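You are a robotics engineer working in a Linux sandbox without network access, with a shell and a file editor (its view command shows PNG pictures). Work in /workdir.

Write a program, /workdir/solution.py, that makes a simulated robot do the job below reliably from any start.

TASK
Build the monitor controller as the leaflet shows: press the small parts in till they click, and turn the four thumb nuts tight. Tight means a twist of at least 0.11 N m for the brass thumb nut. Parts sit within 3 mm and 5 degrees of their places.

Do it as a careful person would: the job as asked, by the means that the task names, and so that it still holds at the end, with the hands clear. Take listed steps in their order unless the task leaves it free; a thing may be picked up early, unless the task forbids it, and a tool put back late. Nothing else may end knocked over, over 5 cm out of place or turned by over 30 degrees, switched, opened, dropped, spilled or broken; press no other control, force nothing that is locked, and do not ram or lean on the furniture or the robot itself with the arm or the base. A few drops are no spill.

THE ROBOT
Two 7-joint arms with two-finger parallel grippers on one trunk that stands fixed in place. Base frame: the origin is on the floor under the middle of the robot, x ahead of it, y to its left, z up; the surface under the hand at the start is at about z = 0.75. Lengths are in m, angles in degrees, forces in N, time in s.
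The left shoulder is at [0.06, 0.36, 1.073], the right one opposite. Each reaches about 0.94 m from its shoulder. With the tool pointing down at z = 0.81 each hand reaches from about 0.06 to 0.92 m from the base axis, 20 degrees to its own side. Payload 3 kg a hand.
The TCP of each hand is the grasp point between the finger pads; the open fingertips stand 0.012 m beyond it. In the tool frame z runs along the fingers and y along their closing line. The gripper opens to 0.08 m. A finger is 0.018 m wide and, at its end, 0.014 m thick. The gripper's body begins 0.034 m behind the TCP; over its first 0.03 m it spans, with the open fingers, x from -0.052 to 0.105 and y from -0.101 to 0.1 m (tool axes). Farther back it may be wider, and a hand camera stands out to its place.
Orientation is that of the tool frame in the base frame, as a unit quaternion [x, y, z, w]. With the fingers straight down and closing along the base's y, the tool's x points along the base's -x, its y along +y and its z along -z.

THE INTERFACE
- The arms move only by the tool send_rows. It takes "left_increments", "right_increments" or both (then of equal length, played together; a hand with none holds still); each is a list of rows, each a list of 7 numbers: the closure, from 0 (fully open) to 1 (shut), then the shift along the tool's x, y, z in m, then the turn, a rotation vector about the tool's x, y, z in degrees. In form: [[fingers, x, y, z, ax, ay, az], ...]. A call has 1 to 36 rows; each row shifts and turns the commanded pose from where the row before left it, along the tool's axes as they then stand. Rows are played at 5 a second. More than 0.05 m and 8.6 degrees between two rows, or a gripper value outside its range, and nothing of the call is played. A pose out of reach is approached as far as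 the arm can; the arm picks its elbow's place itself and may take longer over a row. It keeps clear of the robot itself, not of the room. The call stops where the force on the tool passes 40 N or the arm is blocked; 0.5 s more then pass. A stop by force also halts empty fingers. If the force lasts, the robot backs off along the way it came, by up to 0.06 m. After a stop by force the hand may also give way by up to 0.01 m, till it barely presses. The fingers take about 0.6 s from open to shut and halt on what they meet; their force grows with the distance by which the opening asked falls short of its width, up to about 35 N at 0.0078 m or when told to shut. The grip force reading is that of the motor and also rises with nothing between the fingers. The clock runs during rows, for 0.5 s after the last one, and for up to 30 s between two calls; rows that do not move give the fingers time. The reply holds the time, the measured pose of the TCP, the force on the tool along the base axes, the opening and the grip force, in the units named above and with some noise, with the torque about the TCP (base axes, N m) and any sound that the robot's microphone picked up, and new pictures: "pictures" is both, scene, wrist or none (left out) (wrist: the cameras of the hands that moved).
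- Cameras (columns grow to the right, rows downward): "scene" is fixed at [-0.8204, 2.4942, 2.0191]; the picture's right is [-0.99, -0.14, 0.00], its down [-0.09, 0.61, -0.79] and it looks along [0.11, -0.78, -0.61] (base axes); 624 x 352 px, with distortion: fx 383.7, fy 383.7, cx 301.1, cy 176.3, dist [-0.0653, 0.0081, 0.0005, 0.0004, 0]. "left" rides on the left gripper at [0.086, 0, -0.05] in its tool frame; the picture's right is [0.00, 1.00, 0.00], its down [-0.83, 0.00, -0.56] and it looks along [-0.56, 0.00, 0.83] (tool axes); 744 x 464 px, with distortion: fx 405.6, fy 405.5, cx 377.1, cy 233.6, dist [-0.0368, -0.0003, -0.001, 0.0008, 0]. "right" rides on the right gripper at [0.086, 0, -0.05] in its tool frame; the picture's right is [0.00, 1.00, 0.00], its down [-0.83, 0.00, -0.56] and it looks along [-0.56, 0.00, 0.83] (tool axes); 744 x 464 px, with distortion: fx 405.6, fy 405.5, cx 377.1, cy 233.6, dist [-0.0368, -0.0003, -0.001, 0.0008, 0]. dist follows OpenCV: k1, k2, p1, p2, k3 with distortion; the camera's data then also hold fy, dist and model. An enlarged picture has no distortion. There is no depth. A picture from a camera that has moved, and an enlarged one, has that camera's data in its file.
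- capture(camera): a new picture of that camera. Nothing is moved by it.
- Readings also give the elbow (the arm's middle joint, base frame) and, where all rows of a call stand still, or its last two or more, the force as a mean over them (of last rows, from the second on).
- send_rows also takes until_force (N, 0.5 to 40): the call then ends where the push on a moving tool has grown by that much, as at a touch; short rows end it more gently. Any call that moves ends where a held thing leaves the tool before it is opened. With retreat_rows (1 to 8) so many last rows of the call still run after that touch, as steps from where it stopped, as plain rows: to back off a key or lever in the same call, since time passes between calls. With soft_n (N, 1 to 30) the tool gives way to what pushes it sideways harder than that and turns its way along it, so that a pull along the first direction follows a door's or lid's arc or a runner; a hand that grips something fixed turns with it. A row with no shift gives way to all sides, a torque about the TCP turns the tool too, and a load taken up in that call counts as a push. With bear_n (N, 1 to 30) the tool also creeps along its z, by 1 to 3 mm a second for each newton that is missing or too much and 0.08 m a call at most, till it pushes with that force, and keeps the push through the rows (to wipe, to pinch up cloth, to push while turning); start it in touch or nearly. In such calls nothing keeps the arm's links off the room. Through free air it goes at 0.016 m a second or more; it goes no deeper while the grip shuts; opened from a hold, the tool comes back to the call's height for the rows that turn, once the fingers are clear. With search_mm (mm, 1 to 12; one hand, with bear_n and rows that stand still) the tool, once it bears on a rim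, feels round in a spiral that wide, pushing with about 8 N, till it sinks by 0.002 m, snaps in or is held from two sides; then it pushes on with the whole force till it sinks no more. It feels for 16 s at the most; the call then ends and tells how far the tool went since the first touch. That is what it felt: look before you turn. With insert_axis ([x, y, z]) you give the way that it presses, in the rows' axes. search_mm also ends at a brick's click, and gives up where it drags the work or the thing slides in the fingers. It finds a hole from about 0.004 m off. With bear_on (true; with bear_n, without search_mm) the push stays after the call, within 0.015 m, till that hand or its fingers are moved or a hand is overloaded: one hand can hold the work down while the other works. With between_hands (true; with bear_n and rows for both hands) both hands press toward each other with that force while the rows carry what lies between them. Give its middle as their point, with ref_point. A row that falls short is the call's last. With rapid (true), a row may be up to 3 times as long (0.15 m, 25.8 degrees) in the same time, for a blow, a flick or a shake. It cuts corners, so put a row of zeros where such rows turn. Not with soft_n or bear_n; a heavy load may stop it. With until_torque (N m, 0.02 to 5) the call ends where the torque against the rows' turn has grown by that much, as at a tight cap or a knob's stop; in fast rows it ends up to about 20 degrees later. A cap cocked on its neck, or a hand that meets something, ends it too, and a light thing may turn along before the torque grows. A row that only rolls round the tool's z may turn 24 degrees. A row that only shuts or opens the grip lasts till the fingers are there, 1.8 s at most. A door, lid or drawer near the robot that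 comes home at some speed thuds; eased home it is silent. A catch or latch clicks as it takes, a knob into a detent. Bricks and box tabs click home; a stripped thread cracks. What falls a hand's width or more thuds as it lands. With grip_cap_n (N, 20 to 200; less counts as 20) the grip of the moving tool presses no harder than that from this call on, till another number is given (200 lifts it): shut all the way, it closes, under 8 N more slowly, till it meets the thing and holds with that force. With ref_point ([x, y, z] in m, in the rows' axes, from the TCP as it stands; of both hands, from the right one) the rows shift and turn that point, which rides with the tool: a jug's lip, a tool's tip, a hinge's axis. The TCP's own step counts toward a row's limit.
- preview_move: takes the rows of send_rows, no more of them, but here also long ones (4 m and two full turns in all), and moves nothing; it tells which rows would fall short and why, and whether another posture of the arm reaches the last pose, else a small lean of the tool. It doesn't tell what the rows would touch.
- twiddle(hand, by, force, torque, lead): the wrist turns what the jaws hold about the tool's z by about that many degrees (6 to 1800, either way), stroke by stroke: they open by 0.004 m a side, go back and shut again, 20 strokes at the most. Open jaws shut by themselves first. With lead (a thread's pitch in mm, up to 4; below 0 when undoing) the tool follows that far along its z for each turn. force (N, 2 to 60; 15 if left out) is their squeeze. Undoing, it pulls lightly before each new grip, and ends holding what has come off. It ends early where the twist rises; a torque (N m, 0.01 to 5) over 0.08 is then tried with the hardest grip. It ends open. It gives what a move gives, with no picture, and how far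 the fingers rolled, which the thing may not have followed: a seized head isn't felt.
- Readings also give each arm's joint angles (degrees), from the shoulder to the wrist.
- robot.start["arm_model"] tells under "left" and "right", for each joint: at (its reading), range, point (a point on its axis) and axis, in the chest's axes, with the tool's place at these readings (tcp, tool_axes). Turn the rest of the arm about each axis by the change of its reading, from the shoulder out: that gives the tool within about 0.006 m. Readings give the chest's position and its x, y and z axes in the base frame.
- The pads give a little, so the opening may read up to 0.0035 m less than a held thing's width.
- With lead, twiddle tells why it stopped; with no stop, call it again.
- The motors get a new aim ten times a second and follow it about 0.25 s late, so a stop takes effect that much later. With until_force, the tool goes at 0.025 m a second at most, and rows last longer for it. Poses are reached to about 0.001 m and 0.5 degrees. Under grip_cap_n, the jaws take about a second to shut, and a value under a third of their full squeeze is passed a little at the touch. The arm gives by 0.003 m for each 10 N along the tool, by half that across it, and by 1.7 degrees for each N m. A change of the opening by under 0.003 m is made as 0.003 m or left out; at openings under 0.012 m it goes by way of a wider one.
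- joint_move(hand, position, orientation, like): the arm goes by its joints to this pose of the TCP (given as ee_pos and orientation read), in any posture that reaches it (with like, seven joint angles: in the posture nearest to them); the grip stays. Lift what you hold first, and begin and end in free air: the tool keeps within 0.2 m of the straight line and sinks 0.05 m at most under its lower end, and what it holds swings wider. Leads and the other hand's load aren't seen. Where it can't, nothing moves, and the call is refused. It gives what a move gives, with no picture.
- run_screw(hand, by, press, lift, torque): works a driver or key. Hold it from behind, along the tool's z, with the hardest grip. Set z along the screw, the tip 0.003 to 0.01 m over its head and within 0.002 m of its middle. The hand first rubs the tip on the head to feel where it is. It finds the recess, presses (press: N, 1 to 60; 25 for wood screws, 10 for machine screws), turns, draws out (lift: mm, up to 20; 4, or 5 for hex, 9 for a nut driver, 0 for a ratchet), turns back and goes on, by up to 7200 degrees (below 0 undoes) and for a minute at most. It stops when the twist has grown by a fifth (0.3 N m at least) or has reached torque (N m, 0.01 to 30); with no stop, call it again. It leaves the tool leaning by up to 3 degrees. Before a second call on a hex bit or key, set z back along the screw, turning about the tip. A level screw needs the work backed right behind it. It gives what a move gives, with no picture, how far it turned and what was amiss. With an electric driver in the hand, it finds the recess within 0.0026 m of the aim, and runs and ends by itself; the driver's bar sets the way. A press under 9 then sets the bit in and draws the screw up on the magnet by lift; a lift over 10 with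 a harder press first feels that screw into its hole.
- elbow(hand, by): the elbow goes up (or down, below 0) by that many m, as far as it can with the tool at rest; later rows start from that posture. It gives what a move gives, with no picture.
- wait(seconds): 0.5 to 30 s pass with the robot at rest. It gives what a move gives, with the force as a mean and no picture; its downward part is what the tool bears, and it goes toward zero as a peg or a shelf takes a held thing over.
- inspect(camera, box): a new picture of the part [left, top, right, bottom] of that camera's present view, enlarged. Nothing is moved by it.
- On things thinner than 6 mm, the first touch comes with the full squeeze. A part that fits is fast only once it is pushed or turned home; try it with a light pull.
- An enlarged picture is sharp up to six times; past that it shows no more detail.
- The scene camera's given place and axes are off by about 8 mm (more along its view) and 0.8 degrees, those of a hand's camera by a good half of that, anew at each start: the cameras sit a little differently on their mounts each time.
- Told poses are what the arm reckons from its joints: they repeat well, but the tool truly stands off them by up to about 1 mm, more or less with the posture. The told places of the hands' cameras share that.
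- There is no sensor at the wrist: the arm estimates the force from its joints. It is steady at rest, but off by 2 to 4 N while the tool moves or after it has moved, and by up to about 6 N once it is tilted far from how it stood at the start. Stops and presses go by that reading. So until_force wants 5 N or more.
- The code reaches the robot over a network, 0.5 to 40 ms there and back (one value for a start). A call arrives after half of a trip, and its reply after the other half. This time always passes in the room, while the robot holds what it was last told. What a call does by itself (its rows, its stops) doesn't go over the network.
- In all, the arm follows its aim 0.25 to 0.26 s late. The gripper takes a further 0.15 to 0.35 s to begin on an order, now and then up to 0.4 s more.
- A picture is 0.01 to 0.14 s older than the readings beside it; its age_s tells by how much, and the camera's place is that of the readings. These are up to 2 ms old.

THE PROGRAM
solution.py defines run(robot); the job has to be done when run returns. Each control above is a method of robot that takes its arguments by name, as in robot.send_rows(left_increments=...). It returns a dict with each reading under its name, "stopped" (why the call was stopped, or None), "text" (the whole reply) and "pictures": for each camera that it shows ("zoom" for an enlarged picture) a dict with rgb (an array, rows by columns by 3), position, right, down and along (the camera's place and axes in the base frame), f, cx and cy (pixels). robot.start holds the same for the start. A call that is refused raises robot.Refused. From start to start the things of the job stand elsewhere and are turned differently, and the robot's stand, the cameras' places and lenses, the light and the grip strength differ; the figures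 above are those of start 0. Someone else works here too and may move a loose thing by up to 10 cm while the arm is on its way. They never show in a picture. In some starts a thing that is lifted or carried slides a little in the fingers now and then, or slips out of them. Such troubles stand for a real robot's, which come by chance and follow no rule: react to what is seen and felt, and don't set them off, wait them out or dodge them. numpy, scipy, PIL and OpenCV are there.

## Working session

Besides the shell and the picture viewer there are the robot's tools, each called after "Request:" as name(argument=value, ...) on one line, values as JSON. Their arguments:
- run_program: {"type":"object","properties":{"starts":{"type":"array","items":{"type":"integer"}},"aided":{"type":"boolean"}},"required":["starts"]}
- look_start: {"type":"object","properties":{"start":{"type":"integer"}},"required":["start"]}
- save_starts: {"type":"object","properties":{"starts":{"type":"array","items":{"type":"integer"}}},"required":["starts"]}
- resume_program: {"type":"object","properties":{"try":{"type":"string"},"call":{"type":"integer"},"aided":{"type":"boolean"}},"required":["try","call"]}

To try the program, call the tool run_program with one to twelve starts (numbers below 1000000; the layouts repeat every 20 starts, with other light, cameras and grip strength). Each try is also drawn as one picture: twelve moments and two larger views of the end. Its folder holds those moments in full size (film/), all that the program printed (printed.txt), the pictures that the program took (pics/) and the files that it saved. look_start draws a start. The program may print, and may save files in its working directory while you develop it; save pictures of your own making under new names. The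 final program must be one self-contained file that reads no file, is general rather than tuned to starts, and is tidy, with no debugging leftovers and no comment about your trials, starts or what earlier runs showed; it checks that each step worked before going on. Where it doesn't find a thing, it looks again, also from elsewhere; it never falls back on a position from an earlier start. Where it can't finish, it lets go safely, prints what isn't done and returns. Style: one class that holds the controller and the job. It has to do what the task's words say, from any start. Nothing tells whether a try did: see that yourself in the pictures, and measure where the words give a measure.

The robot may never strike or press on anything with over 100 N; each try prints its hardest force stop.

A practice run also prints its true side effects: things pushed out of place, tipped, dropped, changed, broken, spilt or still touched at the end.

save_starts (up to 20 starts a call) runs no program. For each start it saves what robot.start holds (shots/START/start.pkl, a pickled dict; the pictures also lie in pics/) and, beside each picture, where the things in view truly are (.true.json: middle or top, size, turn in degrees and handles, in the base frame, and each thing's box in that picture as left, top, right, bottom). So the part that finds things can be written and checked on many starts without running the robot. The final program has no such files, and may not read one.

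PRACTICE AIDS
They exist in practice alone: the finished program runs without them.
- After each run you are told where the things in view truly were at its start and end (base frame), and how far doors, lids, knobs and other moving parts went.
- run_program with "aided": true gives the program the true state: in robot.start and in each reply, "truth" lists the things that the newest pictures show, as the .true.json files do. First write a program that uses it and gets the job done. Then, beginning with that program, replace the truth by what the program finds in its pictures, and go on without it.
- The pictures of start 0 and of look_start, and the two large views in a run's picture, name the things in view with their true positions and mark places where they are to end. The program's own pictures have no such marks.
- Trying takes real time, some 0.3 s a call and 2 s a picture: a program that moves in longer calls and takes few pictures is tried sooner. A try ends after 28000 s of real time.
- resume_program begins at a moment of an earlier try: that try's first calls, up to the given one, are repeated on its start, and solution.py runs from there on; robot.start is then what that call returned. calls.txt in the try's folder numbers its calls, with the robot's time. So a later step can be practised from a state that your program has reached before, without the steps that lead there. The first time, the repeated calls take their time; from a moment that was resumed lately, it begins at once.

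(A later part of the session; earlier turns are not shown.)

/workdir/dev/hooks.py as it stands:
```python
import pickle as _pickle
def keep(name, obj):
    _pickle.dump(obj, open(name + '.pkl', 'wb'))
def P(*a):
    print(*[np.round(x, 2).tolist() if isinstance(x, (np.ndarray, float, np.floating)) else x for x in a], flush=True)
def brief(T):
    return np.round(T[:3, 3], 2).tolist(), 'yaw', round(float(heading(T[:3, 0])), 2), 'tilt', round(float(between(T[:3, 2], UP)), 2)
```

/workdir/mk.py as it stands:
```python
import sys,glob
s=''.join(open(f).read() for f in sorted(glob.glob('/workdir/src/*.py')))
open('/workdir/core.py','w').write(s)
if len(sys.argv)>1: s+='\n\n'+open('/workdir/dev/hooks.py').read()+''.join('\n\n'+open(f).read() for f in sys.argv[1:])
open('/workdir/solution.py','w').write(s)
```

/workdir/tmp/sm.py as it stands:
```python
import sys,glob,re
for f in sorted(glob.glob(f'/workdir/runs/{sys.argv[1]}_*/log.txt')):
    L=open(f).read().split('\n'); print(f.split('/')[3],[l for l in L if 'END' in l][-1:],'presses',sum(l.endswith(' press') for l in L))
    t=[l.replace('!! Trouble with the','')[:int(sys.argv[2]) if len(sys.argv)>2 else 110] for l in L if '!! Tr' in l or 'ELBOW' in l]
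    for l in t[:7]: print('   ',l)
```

```bash
cd /workdir; python3 tmp/sm.py 065 2>&1 | cut -c1-200 | head -80; cat dev/log.py | head -120
```

```text
065_start120 ['1024 END built 15 of 15 sim 2018.5 real 2621'] presses 1
      66  board: stopped in row 2 (left hand): the held thing left the tool; the commanded pose is now the measure
     200  blue module: stopped in row 6 (left hand): the held thing left the tool; the commanded pose is now the m
     377 ELBOW OUT right [0.1341, -0.428, 1.384]
     401  red module: stopped in row 4 (right hand): the held thing left the tool; the commanded pose is now the m
065_start121 [' 856 END built 15 of 15 sim 1747.4 real 2476'] presses 0
     131  blue module: the blue module has moved
065_start123 [' 898 END built 15 of 15 sim 1806.8 real 2478'] presses 1
     284  fuse: the fuse isn't where it was seen
065_start126 [' 838 END built 15 of 15 sim 1744.0 real 2464'] presses 0
     334  jumper: the jumper has moved
065_start128 [' 823 END built 15 of 15 sim 1689.7 real 2410'] presses 0
     315 ELBOW OUT right [0.1081, -0.4309, 1.388]
065_start129 [' 954 END built 15 of 15 sim 1912.2 real 2588'] presses 0
      55  board: stopped in row 5 (left hand): the held thing left the tool; the commanded pose is now the measure
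     354  fuse: the fuse has moved
     872  nut: stopped in row 5 (right hand): the held thing left the tool; the commanded pose is now the measured
065_start132 [' 948 END built 15 of 15 sim 1889.3 real 2647'] presses 1
065_start135 [' 871 END built 15 of 15 sim 1768.6 real 2525'] presses 1
065_start136 ['1012 END built 15 of 15 sim 2050.0 real 2720'] presses 1
     240  red module: stopped in row 4 (right hand): the held thing left the tool; the commanded pose is now the m
     858  nut: the fingers shut to 12.4 mm on the nut
065_start137 ['1030 END built 15 of 15 sim 2041.1 real 2683'] presses 1
     370  jumper: stopped in row 6 (right hand): the held thing left the tool; the commanded pose is now the measu
     657  cover: the cover isn't home
     763  nut: stopped in row 5 (right hand): the held thing left the tool; the commanded pose is now the measured
import time as _time, base64 as _b64
G=Record(n=0,t=0,truth=[],pic=0,t0=_time.time(),b=None,depth=0,skip=0)
KEYS={'base':'base','board':'green con','heat sink':'sink','red module':'red f','blue module':'blue a','fuse':'fuse','jumper':'jumper','spacer':'spacer','cover':'cover','nut':'nut'}
class Proxy:
    def __init__(s,r): s._r=r; s.start=r.start; s.Refused=r.Refused
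    def __getattr__(s,k):
        f=getattr(s._r,k)
        def g(**a):
            G.n+=1; r=f(**a); G.t=r.get('t',G.t)
            if r.get('truth'): G.truth=r['truth']
            if k=='inspect': return r
            G.last=r
            if r.get('heard'): L('heard',r['heard'])
            if r['stopped'] and "row's line" not in r['stopped']: L('STOP',k,r['stopped'])
            if k=='twiddle':
                h=a['hand']; L('twiddle',np.array(r[h+'_ee_pos'])*1000,[l for l in r['text'].split('\n') if 'rolled' in l or 'strokes' in l],r[h+'_wrist_torque'])
            for h in ('left','right'):
                if (h+'_increments' in a or a.get('hand')==h) and not -0.42<r[h+'_elbow'][1]<0.55: L('ELBOW OUT',h,r[h+'_elbow'])
            return r
        return g
def L(*a):
    line=' '.join(str(np.round(x,2).tolist() if isinstance(x,(np.ndarray,float,np.floating)) else x) for x in (f'{G.n:4d}',*a))
    open('log.txt','a').write(line+'\n')
    if a[0]=='END built': _print(line)
_print=print
def print(*a,**k):
    L('!!',*a)
    if 'is built' not in a[0]: _print(G.n,*[x[:110] for x in a],flush=True)
def pz(T): return f"({T[0,3]:.1f},{T[1,3]:.1f},{T[2,3]:.1f} y{heading(T[:3,0]):.1f} t{between(T[:3,2],UP):.1f})"
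def tz(T): return f"({T[0,3]:.0f},{T[1,3]:.0f},{T[2,3]:.0f} y{wrap(sum(roll(1,T))):.0f} lean{between(T[:3,2],-UP):.0f})"
def vs_truth(name,pose):
    m=apply(pose,FORMS[name].middle); c=[(norm(m-np.array(t['centre'])*1000),t) for t in G.truth if KEYS[name] in t['name']]
    if not c: return ''
    e,t=min(c,key=lambda x:x[0]); return f"truth{(np.array(t['centre'])*1000-m).round(1).tolist()} y{t['yaw']} t{t['tilt']}"
def overlay(views,items,tag):
    ims=[]
    for v in views[:4]:
        im=np.clip(v.levels[0][...,2::-1]*(1.2/FINENESS),0,255).astype(np.uint8).copy()
        for F,Q in items:
            f=trace(v,F,Q,max(.4,2*norm(Q[:3,3]-v.eye[:3,3])/v.focal))
            for p,s in zip(project(v,f[:,:3]),f[:,7]): cv2.circle(im,tuple(np.round(p*16).astype(int)),18,(0,int(255*s),int(255*(1-s))),-1,cv2.LINE_AA,4)
        ims.append(cv2.rotate(im,cv2.ROTATE_180))
    cv2.imwrite(f'o{G.n:04d}_{tag.replace(" ","")}.jpg',np.hstack(ims),[cv2.IMWRITE_JPEG_QUALITY,80])
_polish=polish
def polish(views,name,pose,spread,axes=np.eye(4),restarts=10):
    s,Q=_polish(views,name,pose,spread,axes,restarts)
    if G.stack[-1] not in ('candidates',) and not (G.stack[-1]=='study' and restarts==0):
        mid=FORMS[name].middle; d=(apply(Q,mid)-apply(pose,mid))@axes[:3,:3]; r=rotation_vector(Q@inverse(pose))@axes[:3,:3]
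        L(G.stack[-1],name,round(s,2),pz(Q),'moved',d.round(1),r.round(1),vs_truth(name,Q)); overlay(views,[(FORMS[name],Q)],G.stack[-1]+'_'+name)
    return s,Q
G.stack=['']
def wrapm(name,before=None,after=None):
    f=getattr(Builder,name)
    def g(self,*a,**k):
        x=before(self,*a,**k) if before else None
        G.stack.append(name)
        try: r=f(self,*a,**k)
        finally: G.stack.pop()
        if after: after(self,r,x,*a,**k)
        return r
    setattr(Builder,name,g)
def state(b):
    th=lambda t:dict(name=t.name,pose=t.pose,seat=getattr(t,'seat',None),score=getattr(t,'score',.5))
    return dict(n=G.n,built=[th(t) for t in b.built],loose=[th(t) for t in b.loose],mat=b.mat,leaflet=b.leaflet,surveys=b.surveys,
        hands=[dict(aim=h.aim,mount=h.mount,gain=h.gain,closure=h.closure,lens={k:(v if k!='rgb' else v.shape) for k,v in h.lens.items()}) for h in b.hands])
def b_install(b,st):
    L('=====',st.name,len(b.built),'sim',G.t,'real',round(_time.time()-G.t0)); keep(f's{len(b.built):02d}_{G.n}',state(b))
wrapm('install',b_install)
def a_stock(b,r,x,views):
    L('stock',round(_time.time()-x),'s',pz(b.base.pose),*[f"{t.name}{apply(t.pose,t.form.middle).round().astype(int).tolist()}{t.score:.2f}".replace(' ','') for t in b.loose])
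    for v in views: v.screens=[]
    for k in (0,4): overlay(views[k:k+4],[(t.form,t.pose) for t in b.loose+b.built]+b.fixtures[1:],f'stock{k}')
wrapm('take_stock',lambda *a:_time.time(),a_stock)
wrapm('orient',None,lambda b,r,x:L('mat',pz(b.mat),'leaflet',pz(inverse(b.mat)@b.leaflet),[(h.mount[:3,3].round(1).tolist(),h.gain.round(2).tolist()) for h in b.hands]))
for _n in ('candidates','study','sight_load','hand_over','confirm'): wrapm(_n)
wrapm('take',lambda b,t,p:L('take',t.name,p.hand.side,tz(p.tool),'cost',round(p.cost,1),'touch',p.grasp.touch,'room',round(b.room(p.tool,p.grasp,b.obstacles(t)),1)),lambda b,r,x,t,p:L('  held',p.hand.width,'of',round(p.grasp.width,1),'miss',(r@p.grasp.pose)[:3,3].round(1)))
wrapm('sight_work')
def a_feel(b,r,x,hand,goal,*a,**k):
    if r or G.stack[-1] in('insert','press'):
        if G.stack[-1]=='insert' and not r and not a and not k: return
        L('feel',G.stack[-1],'touch' if r else 'free','left',(hand.tool-goal)[:3,3].round(1),'F',G.last[hand.side+'_contact_force'],'h %.1f'%((inverse(b.base.pose)@hand.load.pose)[2,3]-G.seat[2,3]) if hand.load and G.stack[-1]=='insert' else '')
wrapm('feel',None,a_feel)
def b_insert(b,hand,st): G.seat=st.seat; L('insert',hand.side,'width',hand.width)
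wrapm('insert',b_insert,lambda b,r,x,hand,st:L('  in',tz(hand.tool),b.clicked))
wrapm('push',lambda *a,**k:G.n,lambda b,r,x,hand,f,t,sway=0:L('push',f,sway,'calls',G.n-x,G.last[hand.side+'_contact_force'],tz(hand.tool),'h %.1f'%((inverse(b.base.pose)@hand.load.pose)[2,3]-G.seat[2,3]) if hand.load else ''))
wrapm('tighten')
wrapm('press',lambda *a:L('press'))
wrapm('set_down',None,lambda b,r,x,hand,st:L('set down',tz(hand.tool)))
def run(robot):
    b=G.b=Builder(Proxy(robot)) if not RESUME else resume(robot)
    try: b.build()
    finally: L('END built',len(b.built)-1,'of',len(STAGES),'sim',G.t,'real',round(_time.time()-G.t0))
RESUME=None
def resume(robot):
    S=_pickle.loads(_b64.b64decode(RESUME)); G.n=S['n']; px=Proxy(robot); px.start=dict(robot.start)
    px.start['pictures']={s:{**h['lens'],'rgb':np.zeros(h['lens']['rgb'])} for s,h in zip(('left','right'),S['hands'])}
    b=Builder(px)
    for h,x in zip(b.hands,S['hands']): h.aim,h.mount,h.gain,h.closure=x['aim'],x['mount'],x['gain'],x['closure']
    mk=lambda t:Record(form=FORMS[t['name']],**{'score':.5,**t})
    b.built=[mk(t) for t in S['built']]; b.base=b.built[0]; b.loose=[mk(t) for t in S['loose']]; b.mat,b.leaflet,b.surveys=S['mat'],S['leaflet'],S['surveys']
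    b.place_work(b.base.pose)
    b.fixtures=[(MAT_FORM,shift(z=-1.5)@b.mat),(LEAFLET_FORM,b.leaflet),*[(f,b.mat) for f in MAT_FITTINGS]]
    return b
```

```bash
cd /workdir; grep -n -i "40 N\|force on the tool\|stopped" runs/065_start129/calls.txt | head; grep -n -i "trouble\|46" runs/065_start129/printed.txt | head; head -5 runs/065_start129/calls.txt | cut -c1-250; grep -n -i "STOP" runs/065_start129/log.txt | cut -c1-220 | head -60
```

```text
1:55 Trouble with the board: stopped in row 5 (left hand): the held thing left the tool; the commanded pose is now 
2:354 Trouble with the fuse: the fuse has moved
3:872 Trouble with the nut: stopped in row 5 (right hand): the held thing left the tool; the commanded pose is now t
1 1.6 s send_rows
2 3.1 s send_rows
3 4.9 s send_rows
4 4.9 s inspect
5 6.8 s send_rows
9:  55 STOP send_rows stopped in row 5 (left hand): the held thing left the tool; the commanded pose is now the measured one
10:  55 !! Trouble with the board: stopped in row 5 (left hand): the held thing left the tool; the commanded pose is now the measured one
61: 235 STOP send_rows stopped in row 7 (left hand): the force on the tool passed its limit at 46 N (the readings are from after the stop); the commanded pose is now the measured one
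230: 751 STOP twiddle the twist at the wrist rose to the torque asked for
250: 801 STOP twiddle the twist at the wrist rose to the torque asked for
270: 848 STOP twiddle the twist at the wrist rose to the torque asked for
279: 872 STOP send_rows stopped in row 5 (right hand): the held thing left the tool; the commanded pose is now the measured one
280: 872 !! Trouble with the nut: stopped in row 5 (right hand): the held thing left the tool; the commanded pose is now the measured one
298: 940 STOP twiddle the twist at the wrist rose to the torque asked for
```

```bash
cd /workdir; sed -n 48,72p runs/065_start129/log.txt | cut -c1-230; echo; grep -n -B12 -A10 "858 !!" runs/065_start136/log.txt | cut -c1-230; echo; grep -n -B14 -A10 "657 !!" runs/065_start137/log.txt | cut -c1-230; echo;  grep -n -B5 -A8 "284 !!" runs/065_start123/log.txt | cut -c1-260
```

```text
 194 sight_load blue module 0.72 (770.4,-239.7,784.5 y-108.7 t91.5) moved [-0.5, -0.0, -0.2] [-0.0, 1.0, -0.1] truth[0.4, -0.8, -0.3] y72.0 t90
 200 sight_load blue module 0.48 (636.4,-96.5,885.6 y-11.2 t52.1) moved [-0.1, 0.0, -0.0] [-0.0, -0.2, -0.1] truth[-0.2, -0.1, -0.3] y169.0 t51
 200 sight_load blue module 0.48 (636.3,-96.6,885.6 y-11.3 t52.3) moved [-0.0, 0.0, -0.1] [-0.0, -0.1, -0.1] truth[-0.2, 0.0, -0.3] y169.0 t51
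 200 sight_load blue module 0.48 (636.5,-95.8,885.6 y-11.0 t51.9) moved [-0.6, 0.0, 0.4] [-0.1, -0.4, -0.3] truth[-0.3, -0.7, -0.3] y169.0 t51
 208 hand_over blue module 0.54 (635.8,-96.4,886.2 y-11.1 t51.6) moved [-0.5, 0.1, 0.9] [0.7, -0.0, 0.0] truth[0.4, -0.1, -1.0] y169.0 t51
 208 hand_over blue module 0.54 (635.0,-95.4,887.0 y-11.4 t51.6) moved [-1.2, 1.0, 1.7] [0.8, 0.1, -0.3] truth[1.1, -1.0, -1.8] y169.0 t51
 215 insert left width 5.1
 222 sight_load blue module 0.5 (637.2,8.3,832.2 y-96.7 t0.1) moved [-0.4, -0.0, -0.2] [-0.1, -0.2, 0.1] truth[-0.1, -0.4, -1.0] y83.0 t1
 223 sight_work board 0.59 (702.1,21.1,773.6 y-96.4 t0.0) moved [1.3, -0.1, 0.0] [-0.0, -0.0, 0.2] truth[-0.1, -0.1, -0.0] y-96.0 t0
 226 sight_load blue module 0.45 (702.8,0.1,790.9 y-96.5 t0.3) moved [-0.0, -0.0, -0.0] [-0.1, -0.1, -0.0] truth[0.3, -0.2, -0.7] y83.0 t1
 227 sight_work board 0.59 (701.9,20.6,773.6 y-96.3 t0.0) moved [-0.2, -0.6, 0.0] [-0.0, -0.0, 0.2] truth[0.1, 0.4, -0.0] y-96.0 t0
 229 feel insert touch left [-0.0, -0.2, 7.8] F [1.5, -0.7, 2.5] h 5.8
 235 heard snap
 235 STOP send_rows stopped in row 7 (left hand): the force on the tool passed its limit at 46 N (the readings are from after the stop); the commanded pose is now the measured one
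 236 push 32 0 calls 7 [0.5, 0.2, 1.4] (702,1,801 y-96 lean0) h -0.0
 237   in (702,1,801 y-96 lean0) True
 238 ===== red module 4 sim 368.1 real 673
 251 study red module 0.69 (726.6,-234.3,760.5 y163.6 t89.4) moved [-0.1, -0.1, 0.3] [-0.6, -0.0, 0.1] truth[0.5, -0.4, -0.7] y-16.0 t90
 251 take red module right (722,-250,770 y74 lean1) cost 0.9 touch 45 room 2.6
 256 take red module 0.78 (726.8,-234.0,759.9 y163.8 t89.3) moved [0.3, 0.3, 0.0] [-0.2, 0.0, 0.2] truth[0.2, -0.7, -0.1] y-16.0 t90
 259   held 14.7 of 15.8 miss [0.1, 0.0, 0.2]
 261 sight_load red module 0.68 (726.7,-234.2,784.1 y163.9 t88.8) moved [-0.1, -0.0, 0.1] [-0.0, 0.3, 0.0] truth[0.3, -0.5, 0.6] y-16.0 t90
 266 feel set_down touch left [-0.4, 0.2, 1.5] F [-0.8, 0.1, -1.8] 
 268 set down (632,-95,798 y0 lean0)
 275 study red module 0.76 (648.4,-95.5,759.8 y90.2 t89.4) moved [-0.0, -0.0, 0.0] [-0.0, 0.3, 0.0] truth[0.4, -0.5, -0.1] y-90.0 t90

265- 822   in (788,75,826 y-66 lean0) False
266- 825 twiddle [788.9, 75.0, 826.2] ['fingers rolled: 720.0', 'strokes: 5'] [-0.15, -0.14, 0.07]
267- 827 twiddle [787.9, 74.4, 822.7] ['fingers rolled: 720.0', 'strokes: 5'] [-0.02, -0.04, 0.1]
268- 829 twiddle [787.4, 73.8, 821.5] ['fingers rolled: 720.0', 'strokes: 5'] [-0.1, -0.24, 0.09]
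269- 831 STOP twiddle the twist at the wrist rose to the torque asked for
270- 831 twiddle [788.8, 74.8, 822.1] ['fingers rolled: 2.0', 'strokes: 2'] [-0.14, -0.16, 0.02]
271- 835 sight_work base 0.35 (728.3,102.7,757.0 y-5.7 t0.0) moved [0.3, -0.1, 0.0] [-0.0, -0.0, -0.2] truth[-0.3, 0.3, -0.0] y174.0 t0
272- 836 confirm nut 0.63 (788.8,74.9,804.5 y-5.7 t0.3) moved [-0.0, 0.4, -0.1] [-0.3, -0.0, -0.0] truth[-0.8, 0.1, 0.8] y-157.0 t0
273- 836 ===== nut 15 sim 1627.1 real 2276
274- 847 study nut 0.53 (862.1,-8.6,758.8 y88.6 t91.1) moved [0.2, 0.1, -0.2] [0.1, 0.8, 0.0] truth[0.2, -0.3, -0.7] y88.0 t90
275- 847 take nut right (869,-13,776 y172 lean46) cost 9.0 touch 10 room 2.9
276- 855 take nut 0.45 (861.7,-8.7,759.5 y88.6 t91.0) moved [-0.4, -0.1, 0.0] [-0.0, -0.0, -0.1] truth[0.6, -0.2, -1.4] y88.0 t90
277: 858 !! Trouble with the nut: the fingers shut to 12.4 mm on the nut
278- 893 stock 23 s (728.1,103.2,757.0 y-5.8 t0.0) nut[867,-9,759]0.44
279- 893 ===== nut 15 sim 1706.5 real 2350
280- 902 study nut 0.51 (862.6,-9.0,758.8 y89.2 t89.6) moved [0.1, -0.1, -0.2] [0.1, -0.3, 0.0] truth[-0.4, 1.0, -0.9] y88.0 t90
281- 902 take nut right (867,-12,771 y-5 lean34) cost 9.1 touch 9 room 1.9
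282- 913 take nut 0.39 (862.7,-8.3,759.2 y89.1 t89.6) moved [0.1, 0.6, -0.0] [-0.0, 0.0, -0.1] truth[-0.5, 0.4, -1.2] y88.0 t90
283- 916   held 15.8 of 18.5 miss [-0.0, 0.0, 0.2]
284- 918 sight_load nut 0.56 (862.7,-7.8,782.7 y-89.7 t90.3) moved [0.7, -0.0, 0.7] [-0.0, 0.6, -0.0] truth[-0.5, -0.1, 0.3] y89.0 t90
285- 926 feel set_down touch left [0.6, -0.1, 1.5] F [-1.0, 1.9, -1.1] 
286- 928 set down (648,-10,802 y86 lean34)
287- 945 study nut 0.51 (637.5,-2.2,765.9 y179.3 t90.0) moved [0.1, -0.1, -0.2] [-0.1, -0.1, -0.0] truth[0.4, 0.4, -0.9] y179.0 t90

201- 629 take cover left (661,253,776 y-89 lean0) cost 2.1 touch 36 room 8
202- 634 take cover 0.45 (660.5,252.2,764.4 y90.8 t0.2) moved [-0.6, -0.5, -0.1] [-0.0, -0.0, -0.2] truth[0.5, 0.8, 1.1] y-89.0 t0
203- 637   held 57.0 of 58.0 miss [-0.3, 0.0, 0.0]
204- 639 sight_load cover 0.46 (659.6,251.5,788.9 y-89.1 t0.0) moved [-0.2, -0.1, -0.0] [0.1, -0.2, -0.1] truth[0.4, 0.6, 0.6] y-89.0 t0
205- 639 insert left width 57.0
206- 643 sight_load cover 0.47 (596.7,9.6,844.9 y-87.9 t0.0) moved [0.0, -0.0, 0.1] [0.0, -0.2, -0.1] truth[0.3, 0.4, 0.6] y-88.0 t0
207- 644 sight_work base 0.4 (691.9,12.5,757.0 y-88.3 t0.0) moved [0.1, -0.1, -0.0] [0.0, 0.0, -0.4] truth[0.1, 0.5, 0.0] y92.0 t0
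208- 647 sight_load cover 0.47 (692.3,12.8,820.4 y-88.5 t0.3) moved [0.0, 0.0, -0.1] [0.0, 0.1, 0.1] truth[-0.3, 0.2, 1.1] y-89.0 t1
209- 648 sight_work base 0.32 (692.1,12.5,757.0 y-88.2 t0.0) moved [0.2, -0.0, -0.0] [0.0, -0.0, 0.1] truth[-0.1, 0.5, 0.0] y92.0 t0
210- 650 feel insert free left [0.6, -0.7, 1.1] F [-1.3, 1.0, 2.9] h -0.9
211- 651   in (693,12,810 y-88 lean0) False
212- 656 sight_work base 0.27 (691.9,12.6,757.0 y-88.2 t0.0) moved [-0.2, 0.1, -0.0] [0.0, 0.0, 0.0] truth[0.1, 0.4, 0.0] y92.0 t0
213- 656 sight_work base 0.27 (691.9,12.6,757.0 y-88.2 t0.0) moved [-0.2, 0.1, -0.0] [0.0, 0.0, 0.0] truth[0.1, 0.4, 0.0] y92.0 t0
214- 657 confirm cover 0.38 (692.4,12.9,799.5 y-88.0 t1.4) moved [0.5, 0.3, -2.1] [-1.3, -0.7, 0.2] truth[0.6, -0.9, 2.0] y-88.0 t0
215: 657 !! Trouble with the cover: the cover isn't home
216- 687 stock 22 s (691.6,13.0,757.0 y-88.2 t0.0) cover[692,13,803]0.45 nut[563,-216,762]0.82 nut[608,-246,762]0.81 nut[690,-187,762]0.73 nut[803,-63,762]0.71
217- 687 ===== cover 11 sim 966.9 real 1289
218- 698 study cover 0.03 (692.2,12.6,757.0 y-88.0 t0.0) moved [0.0, 0.0, 0.0] [0.0, 0.0, 0.0] truth[0.8, -0.6, 44.5] y-88.0 t0
219- 698 study cover 0.41 (692.2,12.3,765.0 y-87.9 t0.1) moved [0.0, -0.2, 0.0] [0.0, -0.1, 0.1] truth[0.8, -0.3, 36.5] y-88.0 t0
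220- 698 study cover 0.47 (693.0,12.2,801.3 y-87.9 t1.5) moved [-0.0, -0.0, -0.0] [0.0, 0.0, 0.0] truth[-0.1, -0.2, 0.2] y-88.0 t0
221- 702 sight_work base 0.56 (692.8,12.7,757.0 y-88.2 t0.0) moved [1.2, -0.3, -0.0] [0.0, 0.0, -0.1] truth[-0.8, 0.3, 0.0] y92.0 t0
222- 703 confirm cover 0.42 (692.8,12.6,802.7 y-88.0 t0.4) moved [0.1, -0.1, 1.1] [0.4, 0.0, 0.2] truth[0.2, -0.6, -1.2] y-88.0 t0
223- 703 ===== nut 12 sim 1006.8 real 1314
224- 712 study nut 0.7 (563.3,-215.7,756.7 y9.5 t1.3) moved [-0.0, -0.0, 0.0] [-0.0, -0.2, -0.0] truth[-0.2, -0.4, 0.5] y-42.0 t0
225- 712 take nut right (563,-215,774 y67 lean1) cost 3.3 touch 24 room 2.6

75- 266 sight_load fuse 0.32 (820.6,38.6,775.6 y-101.5 t63.3) moved [-0.2, 0.0, 0.1] [0.0, -0.7, -0.1] truth[0.5, 0.3, 0.2] y-100.0 t63
76- 266 sight_load fuse 0.32 (820.4,38.6,775.4 y-101.5 t62.8) moved [-0.0, 0.0, 0.1] [0.0, -0.1, -0.0] truth[0.6, 0.3, 0.3] y-100.0 t63
77- 266 sight_load fuse 0.34 (821.8,38.3,775.4 y-101.4 t63.5) moved [-1.1, 0.0, 0.8] [-0.0, -0.8, -0.2] truth[-0.7, 0.6, 0.4] y-100.0 t63
78- 274 set down (677,-4,797 y-120 lean30)
79- 284 study fuse 0.3 (694.8,5.5,760.1 y-115.7 t90.7) moved [0.0, 0.0, 0.1] [0.9, -1.2, 0.2] truth[-0.4, -0.6, -0.0] y152.0 t87
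80: 284 !! Trouble with the fuse: the fuse isn't where it was seen
81- 318 stock 60 s (591.3,122.5,757.0 y-53.5 t0.0) cover[658,307,766]0.50 spacer[735,214,771]0.81 nut[579,-81,762]0.78 nut[761,-152,763]0.75 nut[664,-136,762]0.74 nut[798,125,762]0.71 spacer[661,-51,771]0.71 jumper[696,-149,760]0.67 spacer[654,455,764]0.66 spa
82- 318 ===== fuse 5 sim 454.8 real 777
83- 325 study fuse 0.66 (690.1,16.5,758.5 y-28.0 t86.3) moved [-0.0, -0.0, 0.0] [-0.2, 0.1, -0.0] truth[0.3, 0.7, 0.9] y152.0 t87
84- 325 take fuse left (685,6,773 y-28 lean4) cost 2.7 touch 12 room 4.4
85- 335 take fuse 0.67 (689.2,17.3,758.9 y-28.1 t86.3) moved [-0.9, 0.8, -0.2] [-0.0, 0.1, -0.1] truth[1.2, -0.1, 0.5] y152.0 t87
86- 338   held 11.4 of 12.4 miss [0.5, 0.0, -0.2]
87- 340 sight_load fuse 0.58 (689.7,16.8,783.4 y152.0 t86.0) moved [-0.3, 0.2, 0.1] [0.1, 1.1, -0.1] truth[0.7, -0.5, 1.0] y152.0 t86
88- 346 set down (690,14,800 y0 lean1)
```

```bash
cd /workdir; grep -n -A26 "===== fuse" runs/065_start121/log.txt | cut -c1-220; ls runs/065_start121 | head -5; ls runs/065_start121 | grep -v "^o0\|^s[0-9]"
```

```text
82: 323 ===== fuse 5 sim 486.8 real 771
83- 335 study fuse 0.68 (505.4,-124.2,759.4 y-52.6 t86.5) moved [-0.0, -0.0, -0.0] [0.0, -0.0, -0.0] truth[0.0, -0.1, 0.1] y-53.0 t87
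84- 335 take fuse left (505,-125,770 y-143 lean3) cost 11.3 touch 12 room 2.6
85- 345 take fuse 0.67 (505.3,-124.2,759.1 y-52.6 t86.6) moved [-0.1, 0.0, 0.0] [0.0, -0.0, -0.1] truth[0.2, -0.1, 0.3] y-53.0 t87
86- 348   held 18.0 of 18.9 miss [-0.1, 0.0, 0.0]
87- 350 sight_load fuse 0.54 (505.1,-123.6,784.1 y127.7 t87.4) moved [-0.3, 0.1, -0.2] [0.1, 0.6, 0.0] truth[0.3, 0.3, 0.5] y-53.0 t87
88- 356 sight_load fuse 0.52 (589.9,74.7,887.3 y179.9 t41.5) moved [-0.0, 0.0, -0.0] [0.1, 0.4, -0.0] truth[0.0, 1.0, -0.3] y-1.0 t41
89- 364 hand_over fuse 0.58 (588.9,74.9,887.2 y179.2 t41.3) moved [-0.9, 0.3, -0.3] [-0.5, 0.3, -0.4] truth[0.1, 0.8, -0.2] y-1.0 t41
90- 364 hand_over fuse 0.58 (588.5,74.6,887.9 y179.1 t41.3) moved [-1.4, 0.1, 0.4] [-0.5, 0.3, -0.5] truth[0.5, 1.1, -0.9] y-1.0 t41
91- 370 insert right width 5.1
92- 377 sight_load fuse 0.37 (744.1,-33.5,831.2 y19.7 t0.2) moved [0.0, -0.3, 0.2] [0.2, 0.3, -0.1] truth[0.9, 0.5, -0.5] y19.0 t2
93- 378 sight_work board 0.58 (672.0,5.1,773.6 y19.7 t0.0) moved [-0.4, -0.5, -0.0] [-0.0, 0.0, 0.1] truth[0.0, -0.1, 0.0] y20.0 t0
94- 381 sight_load fuse 0.29 (722.2,27.3,790.4 y19.3 t0.5) moved [-0.1, -0.0, 0.1] [0.2, 0.2, -0.0] truth[0.8, 0.6, 0.3] y19.0 t2
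95- 381 sight_load fuse 0.29 (722.1,27.3,790.5 y19.3 t0.4) moved [-0.0, -0.0, 0.0] [0.1, 0.1, 0.0] truth[0.9, 0.6, 0.2] y19.0 t2
96- 381 sight_load fuse 0.3 (723.2,27.7,789.8 y19.2 t0.7) moved [-1.1, -0.0, 0.8] [0.3, 0.3, 0.0] truth[-0.2, 0.2, 0.9] y19.0 t2
97- 382 sight_work board 0.6 (671.5,5.2,773.6 y19.8 t0.0) moved [-0.4, 0.1, -0.0] [-0.0, 0.0, 0.1] truth[0.5, -0.2, 0.0] y20.0 t0
98- 384 feel insert touch left [1.2, 0.4, 7.5] F [0.6, 0.1, 2.5] h 5.5
99- 389 heard snap
100- 390 push 32 0 calls 6 [-3.5, -2.0, 3.5] (716,26,799 y20 lean9) h 0.2
101- 391   in (717,28,799 y20 lean9) True
102- 392 ===== jumper 6 sim 583.7 real 873
103- 399 study jumper 0.72 (766.9,-115.3,762.7 y11.5 t96.1) moved [-0.0, -0.0, 0.0] [0.0, 0.0, 0.0] truth[-0.0, 0.9, -0.6] y12.0 t96
104- 399 take jumper right (768,-122,772 y-79 lean6) cost 9.1 touch 35 room 3.2
105- 406 take jumper 0.77 (766.7,-114.9,762.4 y11.6 t96.2) moved [-0.2, 0.4, -0.0] [0.1, -0.0, 0.1] truth[0.1, 0.5, -0.3] y12.0 t96
106- 409   held 10.2 of 10.5 miss [-0.3, 0.0, -1.0]
107- 411 sight_load jumper 0.5 (766.3,-115.1,787.8 y-168.3 t96.9) moved [0.4, -0.0, 0.5] [-0.1, 0.4, 0.1] truth[0.5, 0.7, 0.5] y12.0 t96
108- 418 sight_load jumper 0.55 (588.9,73.6,886.9 y-21.3 t64.2) moved [-0.1, -0.0, 0.1] [-0.1, -0.0, 0.1] truth[-0.6, 1.0, 0.3] y159.0 t64
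calls.txt
film
film.png
log.txt
o0032_stock0.jpg
calls.txt
film
film.png
log.txt
pics
printed.txt
solution.py
```

```bash
cd /workdir; cp -r src src_065; python3 mk.py dev/log.py; tail -3 solution.py
```

```text
    b.place_work(b.base.pose)
    b.fixtures=[(MAT_FORM,shift(z=-1.5)@b.mat),(LEAFLET_FORM,b.leaflet),*[(f,b.mat) for f in MAT_FITTINGS]]
    return b
```

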